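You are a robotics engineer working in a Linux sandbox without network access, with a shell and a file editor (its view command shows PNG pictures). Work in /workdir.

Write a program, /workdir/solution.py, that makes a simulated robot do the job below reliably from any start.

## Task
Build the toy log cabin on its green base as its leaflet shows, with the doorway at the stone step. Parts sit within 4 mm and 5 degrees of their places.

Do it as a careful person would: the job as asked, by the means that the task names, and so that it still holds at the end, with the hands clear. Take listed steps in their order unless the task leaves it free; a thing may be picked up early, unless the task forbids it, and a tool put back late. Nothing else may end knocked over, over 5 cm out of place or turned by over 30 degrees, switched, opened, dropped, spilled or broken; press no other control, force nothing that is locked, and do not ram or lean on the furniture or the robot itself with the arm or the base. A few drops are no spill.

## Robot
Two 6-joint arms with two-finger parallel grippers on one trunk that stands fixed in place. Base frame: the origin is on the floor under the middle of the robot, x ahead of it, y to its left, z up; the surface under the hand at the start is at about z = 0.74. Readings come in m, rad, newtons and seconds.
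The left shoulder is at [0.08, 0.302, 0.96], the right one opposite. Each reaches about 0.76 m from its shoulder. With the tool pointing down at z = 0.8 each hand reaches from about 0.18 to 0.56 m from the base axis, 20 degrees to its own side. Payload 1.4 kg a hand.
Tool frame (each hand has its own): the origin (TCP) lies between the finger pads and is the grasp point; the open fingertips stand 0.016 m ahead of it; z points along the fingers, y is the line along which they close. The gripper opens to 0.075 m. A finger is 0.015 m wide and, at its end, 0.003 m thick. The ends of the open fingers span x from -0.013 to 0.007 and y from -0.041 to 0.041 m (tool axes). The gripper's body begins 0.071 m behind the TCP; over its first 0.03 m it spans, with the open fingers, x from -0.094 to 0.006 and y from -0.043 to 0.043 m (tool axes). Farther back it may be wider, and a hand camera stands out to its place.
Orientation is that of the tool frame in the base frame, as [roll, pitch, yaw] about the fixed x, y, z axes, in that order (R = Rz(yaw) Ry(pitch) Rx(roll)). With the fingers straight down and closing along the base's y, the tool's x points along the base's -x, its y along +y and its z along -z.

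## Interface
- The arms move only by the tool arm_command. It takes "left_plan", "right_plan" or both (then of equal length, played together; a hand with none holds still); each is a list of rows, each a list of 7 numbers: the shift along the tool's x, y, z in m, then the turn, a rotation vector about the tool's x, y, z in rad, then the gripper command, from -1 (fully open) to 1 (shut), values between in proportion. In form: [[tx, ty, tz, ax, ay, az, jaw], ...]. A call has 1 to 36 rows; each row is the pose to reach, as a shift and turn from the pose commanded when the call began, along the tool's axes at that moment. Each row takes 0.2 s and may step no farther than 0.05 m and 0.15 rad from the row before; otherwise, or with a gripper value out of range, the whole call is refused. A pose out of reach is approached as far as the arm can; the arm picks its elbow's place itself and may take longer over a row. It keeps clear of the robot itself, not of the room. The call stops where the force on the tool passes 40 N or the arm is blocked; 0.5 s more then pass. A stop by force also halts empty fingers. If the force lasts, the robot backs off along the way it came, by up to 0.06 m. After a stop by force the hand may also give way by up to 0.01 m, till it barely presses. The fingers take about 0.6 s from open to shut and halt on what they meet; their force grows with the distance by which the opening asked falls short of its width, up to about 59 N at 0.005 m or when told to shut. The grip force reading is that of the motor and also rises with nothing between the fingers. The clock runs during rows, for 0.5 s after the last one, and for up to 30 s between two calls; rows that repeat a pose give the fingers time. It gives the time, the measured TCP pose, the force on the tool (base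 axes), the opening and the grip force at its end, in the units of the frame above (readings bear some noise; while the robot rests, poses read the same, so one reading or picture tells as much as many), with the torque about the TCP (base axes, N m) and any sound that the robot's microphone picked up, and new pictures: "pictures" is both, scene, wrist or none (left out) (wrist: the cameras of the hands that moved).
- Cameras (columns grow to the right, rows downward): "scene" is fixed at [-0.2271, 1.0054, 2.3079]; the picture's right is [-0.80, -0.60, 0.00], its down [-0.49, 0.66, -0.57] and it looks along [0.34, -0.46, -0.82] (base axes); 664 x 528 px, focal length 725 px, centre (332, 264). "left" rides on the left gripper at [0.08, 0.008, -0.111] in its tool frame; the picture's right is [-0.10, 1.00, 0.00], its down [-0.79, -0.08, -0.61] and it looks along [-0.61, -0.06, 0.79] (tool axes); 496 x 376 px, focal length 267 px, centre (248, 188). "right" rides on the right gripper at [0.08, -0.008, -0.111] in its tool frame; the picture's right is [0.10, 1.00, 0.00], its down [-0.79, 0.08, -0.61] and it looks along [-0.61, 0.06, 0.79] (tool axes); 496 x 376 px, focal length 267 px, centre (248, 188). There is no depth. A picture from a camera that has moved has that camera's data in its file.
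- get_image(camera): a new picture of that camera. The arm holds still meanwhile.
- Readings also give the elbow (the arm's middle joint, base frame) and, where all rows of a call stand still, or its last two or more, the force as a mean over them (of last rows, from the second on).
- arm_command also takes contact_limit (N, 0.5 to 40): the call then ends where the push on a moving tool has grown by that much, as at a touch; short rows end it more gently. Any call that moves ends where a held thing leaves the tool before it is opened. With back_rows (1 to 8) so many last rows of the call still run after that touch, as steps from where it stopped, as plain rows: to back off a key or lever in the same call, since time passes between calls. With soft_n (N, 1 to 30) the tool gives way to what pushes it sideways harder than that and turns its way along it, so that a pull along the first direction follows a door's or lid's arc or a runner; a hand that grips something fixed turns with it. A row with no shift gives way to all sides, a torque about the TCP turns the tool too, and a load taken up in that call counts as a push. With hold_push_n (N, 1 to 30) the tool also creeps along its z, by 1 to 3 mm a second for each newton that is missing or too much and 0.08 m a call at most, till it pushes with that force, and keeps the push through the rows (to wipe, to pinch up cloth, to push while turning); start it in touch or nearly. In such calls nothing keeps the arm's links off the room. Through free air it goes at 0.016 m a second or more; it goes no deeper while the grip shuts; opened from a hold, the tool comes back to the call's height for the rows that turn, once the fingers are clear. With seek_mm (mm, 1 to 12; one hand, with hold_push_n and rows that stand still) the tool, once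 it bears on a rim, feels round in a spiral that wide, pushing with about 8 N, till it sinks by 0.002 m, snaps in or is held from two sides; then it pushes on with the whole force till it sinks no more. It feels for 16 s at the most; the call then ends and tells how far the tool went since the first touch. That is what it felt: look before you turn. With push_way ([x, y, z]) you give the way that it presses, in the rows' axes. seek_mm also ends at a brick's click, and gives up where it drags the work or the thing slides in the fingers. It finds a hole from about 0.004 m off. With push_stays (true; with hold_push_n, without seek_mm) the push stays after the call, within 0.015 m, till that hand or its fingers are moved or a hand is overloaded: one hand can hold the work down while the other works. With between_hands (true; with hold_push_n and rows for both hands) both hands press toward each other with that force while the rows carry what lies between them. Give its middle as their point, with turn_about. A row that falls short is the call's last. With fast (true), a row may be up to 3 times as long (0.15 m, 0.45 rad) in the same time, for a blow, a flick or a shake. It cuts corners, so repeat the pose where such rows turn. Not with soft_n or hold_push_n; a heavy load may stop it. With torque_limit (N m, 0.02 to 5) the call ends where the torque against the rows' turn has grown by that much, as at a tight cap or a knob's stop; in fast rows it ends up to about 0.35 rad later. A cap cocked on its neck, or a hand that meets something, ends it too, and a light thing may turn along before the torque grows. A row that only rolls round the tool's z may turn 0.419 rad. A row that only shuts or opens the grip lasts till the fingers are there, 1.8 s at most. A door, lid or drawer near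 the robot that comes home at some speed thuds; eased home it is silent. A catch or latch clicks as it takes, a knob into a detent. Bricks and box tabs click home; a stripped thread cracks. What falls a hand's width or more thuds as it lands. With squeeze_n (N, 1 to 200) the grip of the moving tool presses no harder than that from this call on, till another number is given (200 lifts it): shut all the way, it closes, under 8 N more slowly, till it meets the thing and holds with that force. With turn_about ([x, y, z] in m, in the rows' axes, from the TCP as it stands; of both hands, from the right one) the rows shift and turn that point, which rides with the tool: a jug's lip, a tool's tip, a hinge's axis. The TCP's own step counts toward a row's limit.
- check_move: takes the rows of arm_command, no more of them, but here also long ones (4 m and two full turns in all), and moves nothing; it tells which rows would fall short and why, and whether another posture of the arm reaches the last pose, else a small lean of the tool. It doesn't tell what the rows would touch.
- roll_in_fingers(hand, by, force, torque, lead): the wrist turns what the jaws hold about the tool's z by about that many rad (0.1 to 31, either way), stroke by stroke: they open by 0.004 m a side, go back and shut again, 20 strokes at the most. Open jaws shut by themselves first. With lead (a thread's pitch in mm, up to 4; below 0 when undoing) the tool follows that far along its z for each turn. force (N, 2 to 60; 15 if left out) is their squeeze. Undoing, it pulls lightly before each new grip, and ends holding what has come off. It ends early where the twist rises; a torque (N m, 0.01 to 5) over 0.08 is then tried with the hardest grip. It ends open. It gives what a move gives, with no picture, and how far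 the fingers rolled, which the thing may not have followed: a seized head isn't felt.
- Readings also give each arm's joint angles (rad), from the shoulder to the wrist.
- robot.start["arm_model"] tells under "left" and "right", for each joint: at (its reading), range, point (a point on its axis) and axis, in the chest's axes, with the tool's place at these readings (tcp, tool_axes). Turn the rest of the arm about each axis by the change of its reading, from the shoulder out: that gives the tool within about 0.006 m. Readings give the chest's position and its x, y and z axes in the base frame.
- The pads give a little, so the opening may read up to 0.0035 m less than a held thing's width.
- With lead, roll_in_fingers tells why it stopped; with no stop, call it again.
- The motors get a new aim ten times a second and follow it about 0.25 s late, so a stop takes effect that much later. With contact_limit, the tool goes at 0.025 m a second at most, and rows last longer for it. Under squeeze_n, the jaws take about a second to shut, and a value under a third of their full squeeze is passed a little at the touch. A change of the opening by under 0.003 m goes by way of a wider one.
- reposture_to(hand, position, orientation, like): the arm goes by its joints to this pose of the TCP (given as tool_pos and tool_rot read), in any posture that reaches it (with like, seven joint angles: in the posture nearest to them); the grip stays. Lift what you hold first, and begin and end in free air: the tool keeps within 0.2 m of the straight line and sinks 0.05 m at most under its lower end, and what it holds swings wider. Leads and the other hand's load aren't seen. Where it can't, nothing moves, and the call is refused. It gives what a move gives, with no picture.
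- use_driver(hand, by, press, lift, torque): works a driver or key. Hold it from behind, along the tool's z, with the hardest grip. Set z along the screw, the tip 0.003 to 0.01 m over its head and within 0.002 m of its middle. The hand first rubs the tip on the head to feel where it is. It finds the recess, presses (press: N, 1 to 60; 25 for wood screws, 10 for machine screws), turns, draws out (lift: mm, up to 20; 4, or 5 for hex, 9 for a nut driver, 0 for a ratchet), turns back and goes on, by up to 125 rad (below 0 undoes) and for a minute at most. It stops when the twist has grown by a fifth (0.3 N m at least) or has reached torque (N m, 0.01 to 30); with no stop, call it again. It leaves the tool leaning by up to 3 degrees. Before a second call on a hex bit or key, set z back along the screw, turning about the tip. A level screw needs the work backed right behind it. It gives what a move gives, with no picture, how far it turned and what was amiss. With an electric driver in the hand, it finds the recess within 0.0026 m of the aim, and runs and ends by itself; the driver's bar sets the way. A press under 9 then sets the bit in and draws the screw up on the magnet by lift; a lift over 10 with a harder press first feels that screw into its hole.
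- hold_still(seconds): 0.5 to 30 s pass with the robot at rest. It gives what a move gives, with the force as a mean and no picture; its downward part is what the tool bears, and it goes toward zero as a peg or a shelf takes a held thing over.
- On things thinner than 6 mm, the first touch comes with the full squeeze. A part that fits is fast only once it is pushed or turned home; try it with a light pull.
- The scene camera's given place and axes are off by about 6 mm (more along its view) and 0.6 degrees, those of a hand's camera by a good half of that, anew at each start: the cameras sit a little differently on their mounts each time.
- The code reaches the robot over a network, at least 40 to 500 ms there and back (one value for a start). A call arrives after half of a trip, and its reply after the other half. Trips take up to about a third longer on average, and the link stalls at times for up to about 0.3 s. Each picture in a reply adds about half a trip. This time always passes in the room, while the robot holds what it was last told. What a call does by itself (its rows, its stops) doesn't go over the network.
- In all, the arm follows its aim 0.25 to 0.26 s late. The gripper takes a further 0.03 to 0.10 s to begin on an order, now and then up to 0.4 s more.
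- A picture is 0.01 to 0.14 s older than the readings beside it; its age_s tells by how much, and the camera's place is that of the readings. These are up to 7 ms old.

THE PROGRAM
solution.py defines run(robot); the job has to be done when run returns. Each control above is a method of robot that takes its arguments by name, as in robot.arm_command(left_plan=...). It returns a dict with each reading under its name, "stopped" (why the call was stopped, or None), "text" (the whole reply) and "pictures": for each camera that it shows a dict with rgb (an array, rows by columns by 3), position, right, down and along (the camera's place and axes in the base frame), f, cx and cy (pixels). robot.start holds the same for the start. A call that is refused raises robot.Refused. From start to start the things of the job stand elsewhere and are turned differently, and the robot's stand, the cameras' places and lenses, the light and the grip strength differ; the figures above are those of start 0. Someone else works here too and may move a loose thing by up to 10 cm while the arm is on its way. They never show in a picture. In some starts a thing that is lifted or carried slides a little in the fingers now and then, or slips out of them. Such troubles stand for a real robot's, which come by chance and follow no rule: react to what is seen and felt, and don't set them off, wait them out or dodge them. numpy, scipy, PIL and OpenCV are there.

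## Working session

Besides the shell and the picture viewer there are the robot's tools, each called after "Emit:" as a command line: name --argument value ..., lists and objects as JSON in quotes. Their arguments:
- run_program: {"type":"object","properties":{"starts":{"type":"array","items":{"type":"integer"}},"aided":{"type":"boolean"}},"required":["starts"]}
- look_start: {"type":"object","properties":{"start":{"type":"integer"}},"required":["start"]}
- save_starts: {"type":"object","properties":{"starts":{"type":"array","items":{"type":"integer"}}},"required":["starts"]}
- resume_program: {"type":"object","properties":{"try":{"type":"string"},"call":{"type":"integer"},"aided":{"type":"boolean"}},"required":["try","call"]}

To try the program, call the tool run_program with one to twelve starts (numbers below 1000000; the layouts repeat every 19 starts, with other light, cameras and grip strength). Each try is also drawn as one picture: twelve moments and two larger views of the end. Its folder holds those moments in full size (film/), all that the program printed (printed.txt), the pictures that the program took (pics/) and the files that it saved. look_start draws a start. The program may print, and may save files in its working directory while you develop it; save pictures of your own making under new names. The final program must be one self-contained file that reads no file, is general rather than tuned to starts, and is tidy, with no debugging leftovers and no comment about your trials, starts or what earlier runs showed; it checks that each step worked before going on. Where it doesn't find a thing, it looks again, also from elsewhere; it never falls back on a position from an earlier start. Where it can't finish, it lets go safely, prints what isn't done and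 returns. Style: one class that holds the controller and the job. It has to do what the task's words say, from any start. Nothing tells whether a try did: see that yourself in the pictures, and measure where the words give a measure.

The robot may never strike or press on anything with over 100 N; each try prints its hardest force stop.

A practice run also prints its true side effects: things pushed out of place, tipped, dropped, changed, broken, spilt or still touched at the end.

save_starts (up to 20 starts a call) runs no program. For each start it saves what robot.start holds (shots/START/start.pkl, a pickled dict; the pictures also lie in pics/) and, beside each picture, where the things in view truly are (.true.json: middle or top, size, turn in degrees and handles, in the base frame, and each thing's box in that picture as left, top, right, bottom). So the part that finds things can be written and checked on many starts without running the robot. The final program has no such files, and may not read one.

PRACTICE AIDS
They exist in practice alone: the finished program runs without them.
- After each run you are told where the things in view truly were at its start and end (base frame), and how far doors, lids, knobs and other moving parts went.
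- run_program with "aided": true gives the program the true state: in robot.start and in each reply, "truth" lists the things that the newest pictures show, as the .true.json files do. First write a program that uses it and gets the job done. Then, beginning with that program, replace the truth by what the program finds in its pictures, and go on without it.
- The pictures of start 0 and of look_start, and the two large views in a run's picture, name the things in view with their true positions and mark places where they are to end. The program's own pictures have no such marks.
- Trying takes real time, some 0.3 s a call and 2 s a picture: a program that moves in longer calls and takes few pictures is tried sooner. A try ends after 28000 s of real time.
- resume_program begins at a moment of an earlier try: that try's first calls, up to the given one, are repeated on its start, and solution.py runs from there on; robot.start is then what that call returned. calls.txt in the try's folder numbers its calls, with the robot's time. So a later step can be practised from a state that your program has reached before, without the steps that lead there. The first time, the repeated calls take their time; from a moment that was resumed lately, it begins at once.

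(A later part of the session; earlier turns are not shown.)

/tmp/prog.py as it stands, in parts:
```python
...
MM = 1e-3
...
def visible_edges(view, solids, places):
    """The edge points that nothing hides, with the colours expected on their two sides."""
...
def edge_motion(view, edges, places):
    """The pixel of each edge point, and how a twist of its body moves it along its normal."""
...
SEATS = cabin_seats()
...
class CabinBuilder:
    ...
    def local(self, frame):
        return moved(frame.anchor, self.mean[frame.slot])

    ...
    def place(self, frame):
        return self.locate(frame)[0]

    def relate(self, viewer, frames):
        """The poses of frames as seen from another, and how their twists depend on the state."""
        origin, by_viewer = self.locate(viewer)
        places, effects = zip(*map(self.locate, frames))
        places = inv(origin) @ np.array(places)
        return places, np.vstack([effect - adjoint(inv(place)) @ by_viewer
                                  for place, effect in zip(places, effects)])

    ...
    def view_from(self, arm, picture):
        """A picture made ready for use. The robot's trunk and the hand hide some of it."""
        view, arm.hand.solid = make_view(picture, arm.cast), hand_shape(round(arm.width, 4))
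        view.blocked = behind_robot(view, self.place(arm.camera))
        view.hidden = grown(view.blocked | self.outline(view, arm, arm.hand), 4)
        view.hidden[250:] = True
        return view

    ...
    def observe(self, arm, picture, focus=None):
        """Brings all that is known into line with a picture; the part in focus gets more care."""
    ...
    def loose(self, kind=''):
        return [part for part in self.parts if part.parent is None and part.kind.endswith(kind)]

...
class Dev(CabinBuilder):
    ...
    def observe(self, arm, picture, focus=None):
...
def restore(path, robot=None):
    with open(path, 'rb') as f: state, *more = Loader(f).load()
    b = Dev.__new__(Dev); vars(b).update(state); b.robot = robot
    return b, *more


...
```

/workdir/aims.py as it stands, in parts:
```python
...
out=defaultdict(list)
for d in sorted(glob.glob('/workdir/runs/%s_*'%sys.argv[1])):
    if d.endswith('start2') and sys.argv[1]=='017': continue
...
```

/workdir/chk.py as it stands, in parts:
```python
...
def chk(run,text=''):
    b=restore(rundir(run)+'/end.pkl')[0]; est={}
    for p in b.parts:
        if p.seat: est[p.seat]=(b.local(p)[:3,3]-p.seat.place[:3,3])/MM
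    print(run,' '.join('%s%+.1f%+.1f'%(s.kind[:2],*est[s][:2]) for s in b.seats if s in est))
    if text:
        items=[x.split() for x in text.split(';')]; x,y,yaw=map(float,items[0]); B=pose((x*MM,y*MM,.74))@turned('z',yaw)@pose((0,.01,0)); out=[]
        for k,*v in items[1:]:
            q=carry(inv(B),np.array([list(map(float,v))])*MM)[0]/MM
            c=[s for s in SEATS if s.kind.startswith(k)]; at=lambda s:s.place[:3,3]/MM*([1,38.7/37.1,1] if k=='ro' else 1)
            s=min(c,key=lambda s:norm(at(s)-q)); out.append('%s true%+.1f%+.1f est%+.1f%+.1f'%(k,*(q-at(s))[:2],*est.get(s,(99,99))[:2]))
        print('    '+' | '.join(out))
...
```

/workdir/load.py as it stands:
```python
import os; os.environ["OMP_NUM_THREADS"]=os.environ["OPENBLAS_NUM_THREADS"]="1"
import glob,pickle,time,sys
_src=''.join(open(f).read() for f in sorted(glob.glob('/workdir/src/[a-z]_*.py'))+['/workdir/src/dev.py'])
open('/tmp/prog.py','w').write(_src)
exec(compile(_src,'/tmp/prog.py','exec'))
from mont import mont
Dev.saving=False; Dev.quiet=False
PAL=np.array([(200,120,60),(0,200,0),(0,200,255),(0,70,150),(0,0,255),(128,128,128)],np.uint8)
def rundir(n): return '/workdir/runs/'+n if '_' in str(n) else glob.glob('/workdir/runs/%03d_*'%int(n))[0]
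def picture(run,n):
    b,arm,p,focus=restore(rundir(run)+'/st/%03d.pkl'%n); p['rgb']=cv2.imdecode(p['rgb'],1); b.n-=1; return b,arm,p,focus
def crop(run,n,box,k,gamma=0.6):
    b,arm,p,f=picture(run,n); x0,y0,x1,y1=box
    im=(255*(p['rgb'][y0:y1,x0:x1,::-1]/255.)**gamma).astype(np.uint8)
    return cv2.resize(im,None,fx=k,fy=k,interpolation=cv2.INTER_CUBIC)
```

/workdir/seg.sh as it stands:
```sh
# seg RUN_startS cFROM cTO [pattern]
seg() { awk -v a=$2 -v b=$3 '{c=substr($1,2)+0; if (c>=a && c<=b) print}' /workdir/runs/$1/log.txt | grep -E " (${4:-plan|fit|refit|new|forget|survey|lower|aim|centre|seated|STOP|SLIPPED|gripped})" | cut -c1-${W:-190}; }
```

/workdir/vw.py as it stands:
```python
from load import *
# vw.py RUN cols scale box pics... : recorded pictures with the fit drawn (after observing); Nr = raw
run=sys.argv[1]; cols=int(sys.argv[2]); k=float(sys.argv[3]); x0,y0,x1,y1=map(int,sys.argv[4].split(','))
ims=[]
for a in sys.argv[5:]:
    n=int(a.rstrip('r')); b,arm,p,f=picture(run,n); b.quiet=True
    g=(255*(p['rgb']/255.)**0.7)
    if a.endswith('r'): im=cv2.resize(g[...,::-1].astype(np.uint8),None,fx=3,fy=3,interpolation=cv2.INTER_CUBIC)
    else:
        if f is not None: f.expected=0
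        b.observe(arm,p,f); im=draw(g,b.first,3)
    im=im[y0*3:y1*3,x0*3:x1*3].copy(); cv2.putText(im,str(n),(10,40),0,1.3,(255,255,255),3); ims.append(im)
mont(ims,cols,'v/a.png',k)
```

```bash
cd /workdir; . ./seg.sh; seg 027_start82 480 930 "centre|lower|plan|seated" | cut -c1-150; cat chk.py; cat > fe.py <<'EOF'
from load import *
for d in sorted(sum([glob.glob('/workdir/runs/%s_*'%r) for r in sys.argv[1:]],[])):
    try: b=restore(d+'/end.pkl')[0]
    except Exception as e: print(d,e); continue
    ps=sorted([p for p in b.parts if p.seat],key=lambda p:SEATS.index(p.seat))
    print(d[-11:],' '.join('%s(%.1f,%.1f)'%(p.kind[0],*((b.local(p)-p.due)[:2,3]/MM)) for p in ps[5:]))
EOF
python3 fe.py 022 026 027; ls runs/027_start82
```

```text
c484 p196 lower [-0.251, 0.349] [ 0.1 -0.6  0.6 -0.8 -1.  -0.9] 0.48
c484 p196 centre [-0.5  0.7 -0.   0.   0.   0.9]
c486 p197 centre [-0.6  0.  -0.   0.   0.  -0.1]
c488 p198 seated gable [ 0.1  0.4 -0.  -0.1  0.2  0.9] [0.147, -0.087] 0.7
c488 p198 seated gable [ 7.3 -0.5  2.8  1.2 -0.5  0.2] [2.571, 3.237] 0.65
c489 p199 seated gable [ 0.1  0.7 -0.3  0.2  0.1  0.8] [-0.149, -0.229] 0.59
c489 p199 seated gable [ 3.7 -1.4  0.7 -0.  -0.5  0.3] [0.458, 1.137] 0.91
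c490 p200 seated gable [ 3.  -0.9 -0.2 -0.1 -0.3  0.3] [-0.257, 0.116] 0.77
c491 p201 seated gable [ 3.2 -0.8 -0.5  0.3  0.1  0.7] [-0.368, -0.455] 0.81
c491 p201 plan ridge beam right 14.9 [0.709, -0.059] (-74, 0, 0, 45, 0, -15) [0.39, -0.2]
c504 p207 lower [-0.612, 1.021] [-0.8  0.9  1.2 -0.8 -0.5 -0.2] 0.92
c508 p209 plan ridge beam right 0.9 [0.391, -0.199] (-14, 0, 0, -20, 0, 0) seat 14
c533 p216 lower [-1.046, -0.543] [-1.7 -0.9 13.9 -0.4  1.1  0.2] 0.97
c557 p221 lower [0.51, -0.18] [ 0.2 -0.8  8.7  0.2  0.6 -0.2] 0.97
c565 p224 lower [0.266, 0.014] [ 0.3 -0.9 -0.1 -0.4  0.6 -0.1] 0.96
c565 p224 centre [ 0.5  3.   0.   0.  -0.  -1.4]
c567 p225 centre [ 0.3  1.6  0.   0.  -0.  -0.2]
c569 p226 centre [ 0.3  1.5  0.   0.  -0.  -0.1]
c573 p228 seated ridge beam [-0.1 -0.8 -0.7 -0.   0.1  0.1] [-0.3, -0.566] 0.88
c574 p229 seated ridge beam [-0.2 -0.4 -0.1 -0.  -0.6 -0.1] [-0.417, 0.639] 0.67
c574 p229 plan roof panel right 5.6 [0.54, -0.301] (0, 0, 90, 55, 0, 0) seat 15
c606 p236 lower [-0.148, 0.5] [ 0.8 -1.4  0.4  3.6  0.  -0.3] 0.72
c606 p236 centre [-1.7  0.7  0.  -0.  -0.  -0.2]
c608 p237 centre [-1.6  0.6 -0.  -0.  -0.  -0.2]
c610 p238 centre [-0.8  0.2 -0.  -0.  -0.  -0.2]
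c612 p239 seated roof panel [ 0.7  1.9 -0.4  0.4  0.6  0.2] [0.431, -0.104] 0.54
c612 p239 plan roof panel right 1.8 [0.681, -0.345] (0, 0, 90, 40, 0, 0) seat 16
c623 p244 lower [-0.305, 0.219] [-1.   0.1  2.9  2.4 -0.4  0. ] 0.51
c623 p244 centre [ 0.7 -2.5 -0.   0.   0.  -0.7]
c625 p245 centre [-0.8  0.3 -0.  -0.   0.  -0.5]
c627 p246 seated roof panel [ 1.   0.9  0.8 -0.5 -0.1  0.5] [0.438, 0.356] 0.88
c629 p248 seated roof panel [-0.   2.2 -0.4  0.1  0.3  0.6] [0.499, 0.254] 0.85
c629 p248 seated roof panel [ 0.8  1.5  0.5 -0.1 -0.4  0.3] [-0.161, 0.283] 0.79
c630 p249 seated roof panel [ 0.4  2.3 -1.6  0.4  0.   0.3] [-0.98, -0.68] 0.83
c633 p251 plan chimney left 2.7 [0.641, 0.249] (0, 0, 0, 30, 0, 0) seat 17
c662 p259 lower [-1.08, -0.491] [ 0.7  1.  15.6 -2.3  0.6  2.3] 0.97
c688 p264 lower [0.056, 0.837] [ 4.4  4.6 16.5 -1.  -0.5 -1.4] 0.83
c704 p268 lower [0.148, 0.223] [-1.8 -1.4 10.8 -2.3  0.4 -0.7] 0.91
c723 p272 lower [-0.079, 0.217] [ 0.2 -0.4 -0.7 -2.8  1.4 -2.3] 0.77
c746 p276 lower [0.616, 0.553] [-0.1  0.3 -0.8 -2.9  1.5 -0.7] 0.73
c746 p276 centre [ 0.7  2.2  0.   0.  -0.   0.7]
c748 p277 centre [ 0.9  0.8  0.   0.  -0.   0.3]
c750 p278 seated roof panel [ 0.3  2.1 -1.5  0.4  0.2  0.1] [0.355, -0.135] 0.89
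c750 p278 seated roof panel [0.9 2.2 1.1 0.2 0.2 0.2] [0.1, -0.201] 0.81
c750 p278 seated chimney [-1.7 -2.5 -0.3  0.1  0.7  0. ] [-0.1] 0.97
c751 p279 seated roof panel [ 0.3  2.3 -1.5  0.  -0.1  0.1] [0.006, 0.141] 0.69
c751 p279 seated roof panel [ 1.   2.4  0.7  0.1  0.  -0. ] [-0.312, -0.414] 0.66
c751 p279 seated chimney [-2.1 -2.7 -0.4 -0.1  1.7 -0.3] [-0.3] 0.9
from load import *
import re
# python3 chk.py RUN "basex basey yaw; kind x y z; ..."  -> true errors (cabin frame, mm) beside the program's own estimate
def chk(run,text=''):
    b=restore(rundir(run)+'/end.pkl')[0]; est={}
    for p in b.parts:
        if p.seat: est[p.seat]=(b.local(p)[:3,3]-p.seat.place[:3,3])/MM
    print(run,' '.join('%s%+.1f%+.1f'%(s.kind[:2],*est[s][:2]) for s in b.seats if s in est))
    if text:
        items=[x.split() for x in text.split(';')]; x,y,yaw=map(float,items[0]); B=pose((x*MM,y*MM,.74))@turned('z',yaw)@pose((0,.01,0)); out=[]
        for k,*v in items[1:]:
            q=carry(inv(B),np.array([list(map(float,v))])*MM)[0]/MM
            c=[s for s in SEATS if s.kind.startswith(k)]; at=lambda s:s.place[:3,3]/MM*([1,38.7/37.1,1] if k=='ro' else 1)
            s=min(c,key=lambda s:norm(at(s)-q)); out.append('%s true%+.1f%+.1f est%+.1f%+.1f'%(k,*(q-at(s))[:2],*est.get(s,(99,99))[:2]))
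        print('    '+' | '.join(out))
if __name__=='__main__': chk(*sys.argv[1:])
2_start1027 l(-0.0,-0.1) s(1.0,-0.3) s(-0.3,1.1) m(1.0,-0.2) m(-0.6,-0.1) l(0.1,-0.1) l(0.0,-0.7) g(0.2,0.1) g(0.5,-1.3) r(-0.7,-0.3) r(-0.4,-0.2) r(1.7,-1.0) c(-1.2,-0.5)
022_start57 l(1.4,1.4) s(1.1,-0.4) s(0.3,0.6) m(0.5,0.2) m(1.1,1.0) l(0.1,0.8) l(-0.5,1.5) g(-1.6,1.4) g(-0.9,1.9) r(-0.8,1.6) r(-1.8,1.6) r(-1.1,1.5) c(0.3,1.7)
022_start60 l(-0.7,0.4) s(0.0,0.9) s(-0.3,1.1) m(-0.3,1.3) m(-0.2,2.1) l(-0.5,2.3) l(-0.6,1.3) g(0.1,1.5) g(1.4,2.3) r(0.5,1.3) r(0.3,2.1) r(-0.3,1.4) c(0.7,0.8)
022_start61 l(-0.4,-0.4) s(-0.8,-0.6) s(-0.7,-0.1) m(-0.1,-0.5) m(-0.1,0.2) l(-0.4,-0.2) l(-0.5,-0.5) g(0.7,-0.4) g(1.0,-0.1) r(0.4,0.8) r(0.7,0.0) r(0.5,-0.6) c(-0.2,0.4)
022_start63 l(-0.4,-0.6) s(-0.2,0.7) s(0.4,0.2) m(0.2,0.3) m(-0.1,0.4) l(1.4,0.7) l(0.6,1.1) g(-0.8,0.5) g(-0.9,0.8) r(-0.3,0.6) r(-0.8,1.4) r(-1.6,0.9) c(0.0,0.3)
022_start64 l(0.4,0.4) s(0.7,0.5) s(0.7,0.8) m(0.8,0.4) m(0.3,0.7) l(-0.0,0.5) l(1.0,0.7) g(-0.2,0.7) g(1.5,0.9) r(0.7,0.5) r(0.1,1.0) r(0.9,1.2) c(0.4,0.4)
026_start72 l(-0.3,0.9) s(-0.6,1.2) s(-0.8,0.8) m(-0.1,1.8) m(-0.2,1.5) l(-0.2,0.8) l(-0.0,1.6) g(0.2,0.7) g(1.6,0.7) r(0.9,0.4) r(-0.2,0.7) r(-0.4,0.9) c(0.7,1.2)
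026_start73 l(-1.1,-0.5) s(-2.3,0.4) s(-1.7,-0.7) m(-2.3,0.8) m(-1.8,-1.1) l(-2.5,-0.3) l(-1.8,-0.0) g(-0.2,0.7) g(-0.0,0.4) r(0.4,1.0) r(-1.0,0.6) r(0.8,0.7) c(-0.3,0.7)
026_start74 l(-0.4,-0.9) s(-0.2,-0.0) s(-0.2,0.1) m(-0.3,-0.7) m(-0.0,0.3) l(-1.4,-0.7) l(-0.6,-0.6) g(-0.1,-1.2) g(0.0,-0.4) r(0.5,-0.8) r(-0.7,-0.7) r(-0.1,-1.5) c(-0.4,0.1)
026_start75 l(-1.0,-1.3) s(-2.4,-0.8) s(-0.9,-1.3) m(-1.7,-0.8) m(-1.7,-0.9) l(-2.8,-0.7) l(-2.4,0.1) g(-1.2,-0.5) g(-0.8,-0.7) r(-1.7,-0.1) r(-1.9,-0.9) r(-1.5,-0.6) c(-3.0,-0.9)
026_start76 l(0.3,0.7) s(-0.7,0.5) s(-0.4,1.4) m(-0.4,1.3) m(-0.4,0.8) l(-0.8,1.2) l(-0.4,1.7) g(-2.1,2.9) g(0.0,1.9) r(-0.6,1.5) r(-1.7,2.7) r(-0.7,2.4) c(-0.6,1.7)
026_start77 l(1.1,-0.1) s(0.3,0.7) s(0.6,-0.6) m(1.4,0.4) m(0.8,-0.5) l(0.4,-0.5) l(0.5,-0.5) g(0.3,-0.4) g(0.8,-0.8) r(0.2,-1.2) r(0.3,-0.8) r(1.3,-1.3) c(-0.7,-0.9)
026_start78 l(0.4,-0.6) s(1.2,0.7) s(0.1,0.3) m(1.5,0.3) m(0.9,-0.8) l(0.7,-1.1) l(0.5,-1.5) g(1.1,-1.2) g(1.3,-1.2) r(1.1,-0.4) r(-0.3,-1.1) r(0.9,-1.4) c(1.2,0.2)
026_start79 l(0.3,0.4) s(1.1,-0.5) s(-0.2,1.1) m(0.4,0.2) m(0.2,-0.2) l(0.2,-0.4) l(-1.0,-0.7) g(-0.9,0.8) g(-0.6,0.1) r(-0.6,0.4) r(-0.2,0.7) r(0.3,0.1) c(-0.2,0.7)
026_start80 l(-0.5,0.2) s(-0.9,-0.2) s(-0.3,-0.0) m(0.1,0.4) m(0.4,-0.5) l(-1.2,-0.2) l(0.3,-0.6) g(-0.2,0.2) g(-0.8,-0.7) r(-0.5,0.9) r(-0.0,0.1) r(-0.7,-0.6) c(-0.9,0.8)
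026_start81 l(0.0,-0.0) s(0.7,0.8) s(0.3,0.2) m(0.6,1.2) m(0.6,0.7) l(-0.4,1.6) l(1.1,1.1) g(-0.9,2.4) g(0.4,1.7) r(-0.2,1.4) r(0.5,2.2) r(0.2,1.5) c(-0.0,1.0)
026_start82 l(-1.4,-0.2) s(1.4,-0.4) s(1.2,0.0) m(-0.8,-0.3) m(-0.6,-0.4) l(-0.4,-1.5) l(0.0,0.1)
026_start83 l(-0.4,0.9) s(-0.2,0.4) s(-0.1,-0.4) m(-1.0,0.9) m(-0.5,0.5) l(-1.5,0.7) l(-1.8,0.9) g(-2.4,1.4) g(-2.1,0.7) r(-2.0,0.2) r(-1.7,1.3) r(-0.9,-0.2) c(-1.8,0.3)
027_start82 l(-0.4,0.0) s(0.2,2.7) s(0.1,2.5) m(-0.2,0.4) m(-0.8,1.5) l(0.7,1.9) l(-0.4,1.8) g(0.2,2.5) g(0.6,2.5) r(1.2,3.0) r(0.2,2.7) r(1.2,2.5) c(2.1,2.8)
calls.pkl
calls.txt
end.pkl
film
film.png
live.txt
log.txt
pics
printed.txt
solution.py
st
start.pkl
```

```bash
cd /workdir; cat > ce.py <<'EOF'
import glob,re,sys
for d in sorted(sum([glob.glob('/workdir/runs/%s_*'%r) for r in sys.argv[2:]],[])):
    out=[];on=False
    for l in open(d+'/log.txt'):
        w=l.split()
        if len(w)<3: continue
        if w[2]=='plan': on=w[3]==sys.argv[1] and 'seat' in l
        n=lambda: [float(x) for x in re.findall(r'-?\d+\.\d*',l.split('[')[1])]
        if on and w[2]=='centre': v=n(); out.append('c(%.1f,%.1f)'%(-v[0],-v[1]))
        if on and w[2]=='seated': v=n(); out.append('%s(%.1f,%.1f)'%(w[3][:2].upper(),v[0],v[1]))
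    print(d[-11:],' '.join(out))
EOF
python3 ce.py chimney 019 022 026 027; python3 ce.py ridge 019 022 026 027; . ./seg.sh; seg 027_start82 565 570 "." | cut -c1-170
```

```text
c565 p223 drive 1 [0 0 0 0 0 0] [-0.  0. -0.  0.  0.  0.] 
c565 p224 fit han:0.24 bas:0.94 lon:1.0/0.07 lon:0.8 med:0.7 med:0.9 rid:0.96 sho:0.0 lon:0.99 sho:0.15/0.04 sho:0.0 sho:0.15 med:0.2 gab:0.98 gab:0.93 med:1.0 lon:0.97
c565 p224 seen right 0.6s [ 0.2  0.1 -0.2 -0.   0.  -0. ] held [ 0.6  0.   0.1  0.   0.3 -0.2]
c565 p224 lower [0.266, 0.014] [ 0.3 -0.9 -0.1 -0.4  0.6 -0.1] 0.96
c565 p224 centre [ 0.5  3.   0.   0.  -0.  -1.4]
c565 p224 miss [ 0.5  3.   0.   0.   0.  -1.4] [ 0.4  2.5  0.   0.   0.  -1.4]
c566 p224 drive 2 [ 0  0  0 -1  1  1] [ 0.  -0.   0.   6.7 -1.9 -4.3] 
c567 p224 drive 1 [0 0 0 0 0 0] [ 0.  0. -0.  0. -0.  0.] 
c567 p225 fit han:0.24 bas:0.94 lon:0.95/0.06 lon:0.93 med:0.73 med:0.95 rid:0.94 sho:0.0 lon:0.99 sho:0.5 sho:0.0 sho:0.15 med:0.1 gab:0.94 gab:0.21 med:1.0 lon:0.96
c567 p225 seen right 0.6s [-0.1 -0.1  0.2  0.  -0.  -0. ] held [ 0.6  0.   0.2  0.   0.3 -0.1]
c567 p225 centre [ 0.3  1.6  0.   0.  -0.  -0.2]
c567 p225 miss [ 0.3  1.6  0.   0.   0.  -0.2] [ 0.3  1.4 -0.   0.   0.  -0.2]
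c568 p225 drive 2 [ 0  0  0 -1  1  1] [-0.  -0.   0.   4.  -1.2 -2.1] 
c569 p225 drive 1 [0 0 0 0 0 0] [-0.  0. -0.  0. -0. -0.] 
c569 p226 fit han:0.23 bas:0.94 lon:0.95/0.07 lon:0.89 med:0.73 med:0.95 rid:0.94 sho:0.0 lon:0.99 sho:0.5 sho:0.0 sho:0.2 med:0.1 gab:0.98 gab:0.93 med:1.0 lon:0.95
c569 p226 seen right 0.6s [ 0.1 -0.1  0.2  0.   0.  -0. ] held [ 0.6  0.   0.2  0.   0.3 -0.1]
c569 p226 centre [ 0.3  1.5  0.   0.  -0.  -0.1]
c569 p226 miss [ 0.3  1.5  0.   0.   0.  -0.1] [ 0.3  1.3  0.   0.   0.  -0.1]
c570 p226 drive 2 [ 0  0  0 -1  1  1] [-0.   0.   0.   3.1 -2.4 -0.2] Traceback (most recent call last):
  File "/workdir/ce.py", line 4, in <module>
    for l in open(d+'/log.txt'):
             ~~~~^^^^^^^^^^^^^^
FileNotFoundError: [Errno 2] No such file or directory: '/workdir/runs/019_start57/log.txt'
Traceback (most recent call last):
  File "/workdir/ce.py", line 4, in <module>
    for l in open(d+'/log.txt'):
             ~~~~^^^^^^^^^^^^^^
FileNotFoundError: [Errno 2] No such file or directory: '/workdir/runs/019_start57/log.txt'
```

```bash
cd /workdir; sed -i "s/for l in open(d+'\/log.txt'):/for l in (open(d+'\/log.txt') if os.path.exists(d+'\/log.txt') else []):/; s/import glob,re,sys/import glob,re,sys,os/" ce.py; python3 ce.py chimney 022 026 027; python3 ce.py ridge 022 026 027;  python3 ce.py gable 022 026 027 | cut -c1-200
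```

```text
2_start1027 c(-2.8,2.0) c(0.3,0.2) RO(-0.6,-0.3) RO(1.9,-0.6) CH(0.2,0.4) RO(-0.3,-0.0) RO(1.6,-0.4) CH(1.1,0.8)
022_start57 c(0.8,-2.2) c(1.1,-0.8) RO(-1.2,1.1) CH(0.1,-1.6) RO(0.3,-1.0) RO(-1.6,1.7) CH(-0.7,-1.7) RO(1.1,-1.5)
022_start60 c(-0.0,-1.3) c(0.7,-0.2) RO(-0.1,-1.8) RO(0.8,-1.6) CH(0.2,-0.9) RO(-0.1,-1.7) RO(0.3,-1.5) CH(-0.4,-0.6)
022_start61 c(-0.0,-0.1) RO(-0.6,0.5) RO(1.1,0.2) CH(0.1,-0.3) RO(-0.5,0.7) RO(0.8,0.1) CH(0.2,-0.1)
022_start63 RO(-0.9,0.6) RO(-1.4,-0.5) c(-2.9,-0.9) c(-0.4,0.1) RO(-0.9,1.1) RO(-1.5,-0.5) CH(0.1,0.0) RO(-0.8,1.7) RO(-1.8,0.6) CH(-0.2,0.1)
022_start64 c(0.8,1.2) c(0.8,-0.2) RO(-0.8,-0.5) RO(-0.3,0.2) CH(0.7,-0.0) RO(-0.9,-1.0) RO(0.0,0.9) CH(0.4,0.4)
026_start72 c(0.5,-0.6) RO(0.4,-0.5) RO(-0.7,0.8) CH(0.6,-0.3) RO(0.5,-0.9) RO(-0.3,0.4) CH(1.0,-0.8)
026_start73 c(1.5,-0.4) c(0.7,0.4) RO(-0.7,-0.3) RO(-1.3,0.6) CH(0.4,0.9) RO(-0.7,-0.6) RO(-1.0,0.3) CH(0.7,0.3)
026_start74 c(0.2,-0.4) RO(0.1,0.9) RO(0.5,0.5) CH(-0.2,-0.2) RO(0.1,1.5) RO(0.7,0.6) CH(-0.4,0.1)
026_start75 c(0.5,-0.4) RO(-0.7,-0.3) RO(0.4,-0.4) CH(0.5,-0.5) RO(-1.9,-1.0) RO(-1.5,-0.4) CH(1.4,-2.8)
026_start76 c(1.5,-2.6) c(1.3,-0.9) c(1.4,-0.9) RO(-1.1,1.9) CH(0.6,-0.8) RO(0.0,-1.6) RO(-1.5,2.7) CH(0.4,-1.7) RO(0.5,-2.0)
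026_start77 c(-0.5,1.6) c(0.5,0.6) RO(1.3,-0.8) RO(0.3,-0.5) CH(0.3,1.0) RO(1.3,-1.3) RO(0.3,-0.6) CH(0.5,1.1)
026_start78 c(-0.9,-1.3) c(-0.5,-0.4) RO(-0.0,0.8) RO(-0.8,1.3) CH(-0.3,-0.9) RO(0.5,0.9) RO(-1.0,0.9) CH(-0.1,-0.9)
026_start79 c(1.3,0.0) c(1.3,-0.7) c(1.3,-0.8) RO(0.4,-0.6) RO(0.3,-0.0) CH(1.3,-0.8) RO(0.3,-0.8) RO(-0.3,-0.2) CH(0.7,-0.2)
026_start80 c(-0.6,0.4) RO(0.7,0.5) CH(-0.7,0.3) RO(0.1,0.7) RO(0.7,0.6) CH(-0.7,0.7) RO(-0.1,0.1)
026_start81 c(-0.2,1.4) c(-0.1,0.7) RO(-0.5,-1.9) RO(-0.8,-1.8) CH(-0.2,0.9) RO(-0.2,-1.3) RO(-0.5,-1.8) CH(-0.1,0.8)
026_start82 
026_start83 c(-1.2,-2.1) c(-0.8,-1.2) c(-0.8,-1.0) CH(-0.6,-0.5) RO(-0.7,1.3) RO(-3.3,0.8) CH(-1.0,-1.5) RO(-0.5,-0.0) RO(-3.7,1.4) RO(-3.7,1.9) c(-2.4,0.8) c(-1.3,0.5) c(-1.1,-0.5) CH(-1.4,0.1) RO(-0.7,0.1) RO(-1.6,1.1) CH(-1.7,0.5) RO(-0.9,-0.4) RO(-1.7,1.2)
027_start82 c(-0.7,-2.2) c(-0.9,-0.8) RO(0.3,2.1) RO(0.9,2.2) CH(-1.7,-2.5) RO(0.3,2.3) RO(1.0,2.4) CH(-2.1,-2.7)
2_start1027 c(-0.2,-0.1) RI(-0.4,0.3) RI(-0.4,0.7)
022_start57 c(0.7,1.3) c(-0.1,0.3) RI(-0.2,0.5) RI(-0.1,0.9)
022_start60 GA(1.1,0.8) GA(-0.9,-0.5) GA(1.1,0.7) GA(-0.8,-0.6) c(2.2,-1.9) c(2.0,-1.1) c(1.9,-1.6) RI(0.9,-1.0) RI(1.7,-0.8)
022_start61 c(0.1,-2.0) c(-0.0,-1.8) c(-0.1,-1.6) RI(0.0,-0.9) RI(-0.3,-1.0)
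022_start63 c(-1.0,1.7) c(0.2,0.6) RI(0.1,0.1) RI(-0.2,0.2)
022_start64 GA(-0.5,0.2) GA(-0.7,-0.1) c(-0.7,1.7) c(-0.7,1.1) RI(-0.4,0.4) RI(-0.2,-0.0)
026_start72 c(1.7,-1.1) c(0.7,-0.0) RI(0.7,-0.4) RI(0.5,-0.5)
026_start73 c(-1.8,0.4) c(-0.2,0.6) RI(-0.0,1.3) RI(0.3,0.1)
026_start74 c(-0.8,-1.4) c(0.6,-0.3) RI(0.4,-0.1) RI(0.1,0.2)
026_start75 GA(-2.9,2.9) GA(3.6,-2.9) GA(-2.8,2.8) GA(3.5,-3.0) GA(-0.1,1.8) GA(-0.8,-1.0) c(0.6,-0.8) RI(0.7,-0.3) RI(0.4,-0.5) c(1.3,0.1) c(1.5,0.4) c(1.6,0.4) RI(1.4,0.6) RI(2.0,0.9) RI(1.4,0.6) c(1.5,0.6) c(1.6,0.5) c(1.6,0.6) RI(2.4,0.8) RI(1.9,1.0) RI(1.3,0.7) c(-1.4,0.2) c(-1.4,0.3) c(-1.2,0.4) RI(-0.8,0.5) RI(-0.1,0.6)
026_start76 c(0.5,1.0) RI(0.1,1.6) RI(0.1,1.7)
026_start77 c(-1.2,-0.8) c(-0.0,0.1) RI(0.3,0.2) RI(0.2,0.8)
026_start78 c(-0.7,1.7) c(-1.6,0.7) c(-0.8,0.3) RI(-0.8,0.5) RI(-0.2,0.5)
026_start79 c(-0.8,0.1) RI(-0.6,-0.0) RI(0.0,-0.3)
026_start80 c(1.0,2.9) c(0.7,1.0) RI(0.8,0.1) RI(0.4,0.0)
026_start81 c(0.3,-1.8) c(1.5,-1.5) c(0.8,-1.2) RI(0.8,-0.6) RI(1.1,-0.7)
026_start82 
026_start83 c(1.1,0.3) RI(1.5,0.2) RI(2.2,0.7) RI(2.2,0.3) c(1.2,-0.8) RI(1.5,-0.4) RI(1.2,-0.0)
027_start82 c(-0.5,-3.0) c(-0.3,-1.6) c(-0.3,-1.5) RI(-0.1,-0.8) RI(-0.2,-0.4)
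2_start1027 c(0.2,-0.3) GA(-0.4,0.3) c(1.0,-0.2) GA(-0.1,0.3) GA(0.9,0.0) GA(0.0,0.2) GA(0.8,0.7)
022_start57 c(-0.6,-1.1) c(-0.2,0.2) GA(-0.1,0.2) c(1.0,1.4) c(0.8,1.2) c(-0.3,-0.4) GA(-0.2,0.1) GA(-0.1,-0.6) GA(-0.3,-0.0) GA(-0.3,-0.6)
022_start60 c(0.0,-1.0) c(0.3,0.7) c(0.0,-0.8) GA(0.6,1.4) LO(0.6,-0.6) LO(-0.4,-0.0) c(0.7,1.2) c(-0.6,0.2) GA(0.6,1.0) GA(-0.8,-0.6) GA(0.4,0.8) GA(-0.6,-0.6)
022_start61 c(1.2,0.2) c(0.9,0.5) GA(0.7,0.5) c(1.9,0.1) c(0.5,0.6) c(0.1,0.2) GA(0.8,0.5) GA(0.5,0.6) GA(0.8,0.4) GA(0.8,0.6)
022_start63 c(-2.2,-0.4) c(-0.7,-0.5) GA(-0.7,-0.8) c(-1.3,0.1) c(-1.2,-0.1) c(-1.1,-0.2) GA(-0.6,-0.4) GA(0.3,-0.1) GA(-0.2,-0.9) GA(-0.3,-0.1)
022_start64 c(-1.1,-0.8) c(-0.1,0.2) GA(-0.1,0.1) c(-0.6,-1.9) c(-0.6,-1.3) c(-0.4,-0.4) GA(-0.4,0.2) GA(-0.8,-0.5) GA(-0.5,0.3) GA(-1.9,-0.4)
026_start72 c(0.1,-0.1) GA(-1.1,0.2) c(0.2,-1.1) c(-1.5,1.7) c(-0.9,0.9) GA(-1.7,0.4) GA(-0.4,-1.5) GA(-1.2,0.4) GA(-0.5,-0.9)
026_start73 c(0.6,-0.6) c(0.1,0.7) c(0.3,-0.4) GA(2.7,-2.7) GA(2.8,-3.6) LO(2.1,0.2) LO(2.5,0.8) c(1.6,-1.9) c(0.9,-0.7) c(1.0,-0.4) GA(0.6,-0.4) c(-1.1,0.6) c(0.6,-0.1) GA(-3.4,0.6) GA(0.4,-0.6) GA(0
026_start74 c(-1.9,-1.1) c(-0.1,-0.3) GA(-0.1,-0.5) c(1.6,0.1) c(0.8,-0.4) GA(0.6,-0.3) GA(-0.2,-0.2) GA(0.8,-0.1) GA(0.1,-0.6)
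026_start75 c(1.4,-0.4) c(1.2,0.4) GA(0.8,1.2) c(-2.0,1.5) c(-0.4,-0.0) GA(1.1,0.9) GA(-0.4,-0.7) GA(1.3,0.9) GA(-0.6,-1.3) c(-1.7,-1.2) c(-1.6,-0.9) c(-0.7,-0.3) GA(-1.1,1.1) c(2.9,0.8) c(1.3,0.3) c(
026_start76 c(0.4,-1.4) c(0.5,-1.1) c(0.6,-0.8) GA(0.7,0.2) c(-0.2,1.1) c(-0.3,1.0) c(0.3,0.0) GA(0.2,0.1) GA(0.8,0.3) GA(0.2,0.3) GA(0.6,-0.0)
026_start77 c(0.6,-0.5) GA(0.9,-0.0) c(0.2,0.5) GA(1.0,0.1) GA(0.1,0.6) GA(1.1,0.1) GA(0.1,1.3)
026_start78 c(-1.4,-0.6) c(0.2,0.8) c(-0.1,-1.7) GA(-0.1,-0.4) c(1.7,0.6) c(1.3,0.7) c(1.3,0.7) GA(0.3,-0.6) GA(1.3,1.2) GA(0.3,-0.7) GA(1.6,0.7)
026_start79 c(-0.2,-0.8) c(1.1,1.4) c(0.8,1.1) GA(0.8,1.0) c(1.3,0.3) c(-0.1,-0.4) GA(0.5,0.4) GA(-0.0,-0.9) GA(0.3,0.1) GA(0.3,-0.6)
026_start80 c(1.2,0.8) c(1.0,0.6) c(0.9,0.6) GA(0.6,-0.7) c(0.5,1.2) c(0.3,0.9) c(-1.6,-0.5) GA(0.3,-1.0) GA(0.3,-0.7) GA(0.7,-1.1) GA(0.6,-0.5)
026_start81 c(1.0,0.2) GA(1.1,0.1) c(-1.2,-1.1) c(1.3,1.0) c(0.6,0.5) GA(1.4,0.2) GA(0.3,0.5) GA(1.3,0.4) GA(0.2,0.2)
026_start82 
026_start83 c(-0.3,-0.3) GA(-0.5,-0.3) c(1.2,0.7) c(0.0,-0.4) GA(-0.1,-0.2) GA(0.3,-0.2) GA(-0.5,-0.4) GA(0.5,-0.1)
027_start82 c(0.4,-0.6) c(-0.5,-0.9) c(-0.4,-0.9) GA(-0.4,-1.1) LO(-0.8,-0.8) LO(-0.1,0.4) c(0.5,-0.7) c(0.6,-0.0) GA(0.1,0.4) GA(7.3,-0.5) GA(0.1,0.7) GA(3.7,-1.4) GA(3.0,-0.9) GA(3.2,-0.8)
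```

```bash
cd /workdir; cat rl.py; python3 vw.py 027_start82 3 0.6 250,100,850,560 117r 118r 125r 126r 133r 138r
```

```text
from load import *
import re
def test(run,n):
    b,arm,p,f=picture(run,n); b.quiet=True; b.lines=[]; b.lost|=set(LOGS)
    if f not in b.loose('log'): return
    t=time.time(); b.observe(arm,p,f); s=[l.split()[-2] for l in b.lines if re.search(r' new .* log 1 ',l)]
    print(run[-2:],n,f.kind[:3],round(f.support,2),s,'' if f in b.parts else 'CHANGED',[q.kind for q in b.parts if q.kind in FALLS])
for run in sys.argv[1:]:
    L=open(rundir(run)+'/log.txt').read().split('\n')
    ps=[int(re.match(r'c\d+ p(\d+)',l)[1]) for l in L if ' gripped ' in l and ('of 21' in l or 'of 54' in l)]
    for n in ps: test(run,n)
```

View /workdir/v/a.png

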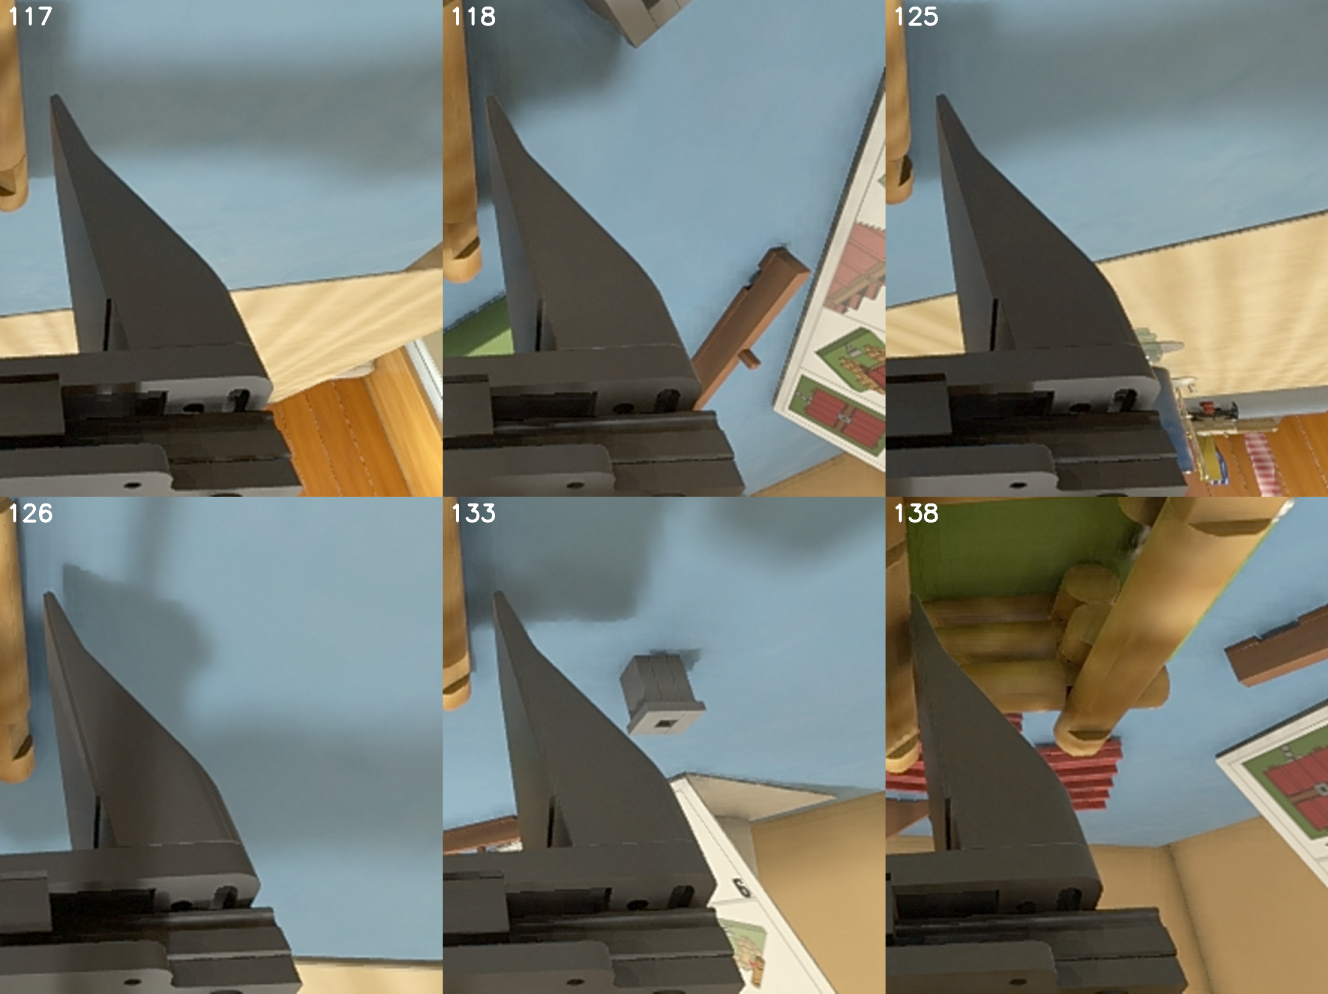

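```bash
cd /workdir; python3 vw.py 027_start82 6 0.75 200,0,285,230 117r 118r 125r 126r 133r 135r
```

```text
(no output)
```

View /workdir/v/a.png

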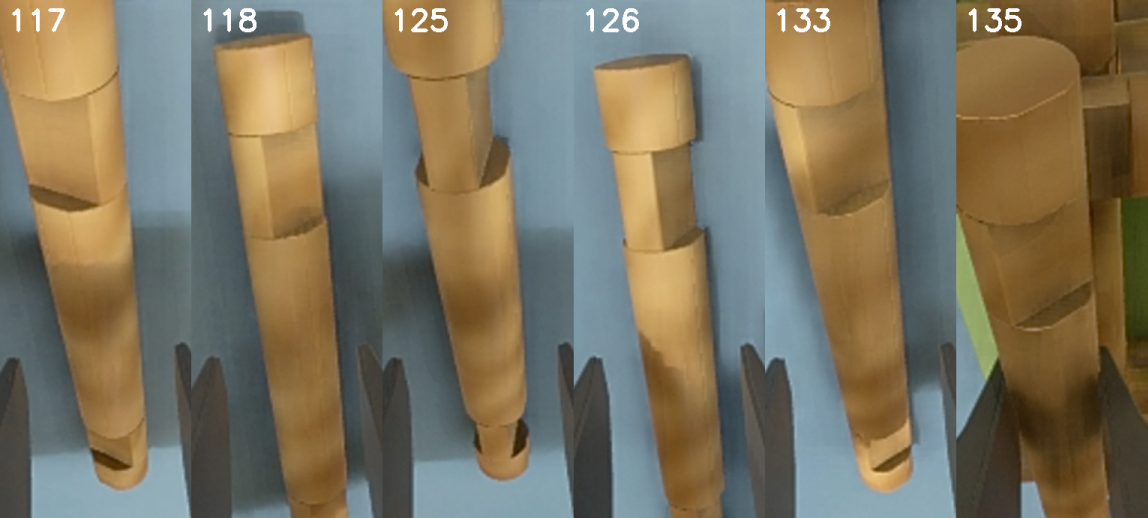

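```bash
cd /workdir; python3 vw.py 027_start82 6 0.6 170,0,320,230 119r 120r 122r 123r 127r 130r; . ./seg.sh; seg 027_start82 265 278 "drive|lower|seen" | cut -c1-170
```

```text
c265 p117 drive 33 [-1  1  1 -1 -1 -1] [ 0.5  4.6  3.1 -2.8  1.5 -0.6] 
c265 p118 seen left 0.5s [-0.6  1.3 -0.7 -0.1 -0.   0.2]
c266 p118 drive 6 [-1  1  0 -1  0  0] [ 3.6 -1.8  0.  18.5  0.   0. ] 
c267 p118 drive 2 [-1  0  0 -1 -1 -1] [ 3.8 -0.  -0.  23.8  1.7  0.5] 
c268 p118 drive 2 [-1  0  0 -1 -1 -1] [-2.7 -0.   0.  -3.8  1.4 -1.7] 
c270 p118 drive 5 [ 0 -1 -1  1  0  0] [-0.   2.  -0.1  0.4  0.   0. ] 
c270 p119 seen left 0.1s [ 0.1 -0.3  0.2  0.1  0.   0. ] held [-0.5 -0.1 -0.1 -0.1 -0.2 -0.4]
c271 p119 drive 28 [-1  1  1 -1 -1  1] [-7.4  3.1  6.9  3.2 -2.5 -5.1] 
c271 p120 seen left 0.1s [ 0.6  0.4 -0.  -0.1  0.2 -0.1] held [-0.6 -0.1 -0.1 -0.1  0.1 -0.3]
c272 p120 drive 4 [ 1  1  0 -1  0 -1] [-3.1  0.1  0.  -0.2 -0.  -5.9] 
c273 p120 drive 1 [0 0 0 0 0 0] [-0. -0. -0.  0.  0.  0.] 
c273 p121 seen left 0.1s [-0.6  0.1 -0.4 -0.  -0.1 -0.2] held [-0.7 -0.1 -0.  -0.1  0.2 -0.3]
c274 p121 drive 4 [0 1 0 0 0 0] [-0.   0.5  0.  -0.  -0.  -0. ] 
c275 p121 drive 1 [0 0 0 0 0 0] [-0. -0. -0.  0. -0. -0.] 
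c275 p122 seen left 0.1s [ 0.1  0.1 -0.2 -0.   0.  -0. ] held [-0.7 -0.1 -0.  -0.2  0.3 -0.3]
c275 p122 lower [-1.786, -1.772] [-1.6 -1.4  1.5 -0.4  0.1 -0. ] 0.73
c277 p122 drive 5 [-1 -1  1  1 -1 -1] [-0.7  0.8 -0.5 -4.4 -0.   1.1] 
c277 p123 seen left 0.2s [ 1.2  0.4 -0.1 -0.1  0.3  0.1]
c278 p123 drive 17 [-1 -1 -1  1 -1 -1] [-0.9  3.5 -6.4  0.9  2.   0.1] 
c278 p124 seen left 0.4s [ 0.2 -0.1  0.1  0.2 -0.  -0. ]
```

View /workdir/v/a.png

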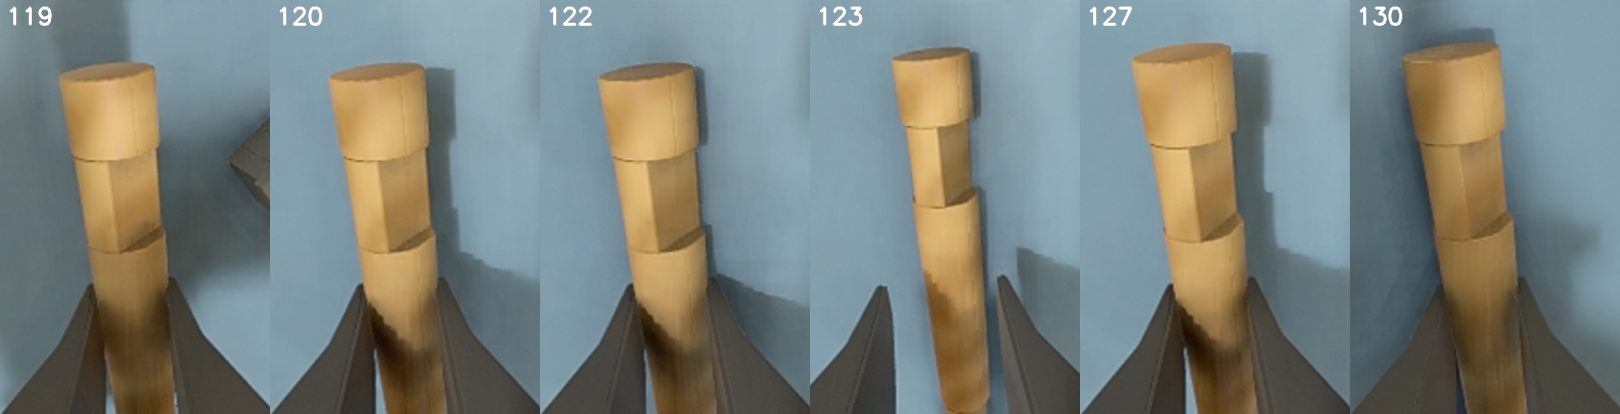

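```bash
cd /workdir; cat > t.py <<'EOF'
from load import *
ims=[]
for n in (117,118,119,122,125,126,127,133):
    b,arm,p,f=picture('027_start82',n); b.quiet=True; b.observe(arm,p,f)
    log=arm.held or min(b.loose('log'),key=lambda q:norm((b.place(q)-b.place(arm.hand))[:3,3]))
    view=b.view_from(arm,p); places,_=b.relate(arm.camera,[log]); e=visible_edges(view,[log.solid],places); px=edge_motion(view,e,places)[0]
    im=cv2.resize(p['rgb'][...,::-1],None,fx=3,fy=3,interpolation=cv2.INTER_CUBIC).copy()
    for q in px: cv2.circle(im,tuple((q*3).astype(int).tolist()),1,(255,0,0),-1)
    H=b.place(arm.hand); print(n,log.kind,'hand y-axis z',round(H[2,1],2))
    ims.append(im[:690,570:870])
cv2.imwrite('v/a.png',cv2.resize(np.hstack(ims),None,fx=.65,fy=.65,interpolation=cv2.INTER_AREA))
EOF
python3 t.py
```

```text
117 half fallen long log hand y-axis z 0.01
118 half fallen long log hand y-axis z 0.27
119 half fallen long log hand y-axis z 0.29
122 half fallen long log hand y-axis z -0.3
125 fallen long log hand y-axis z 0.0
126 fallen long log hand y-axis z -0.28
127 fallen long log hand y-axis z -0.29
133 long log hand y-axis z -0.0
```

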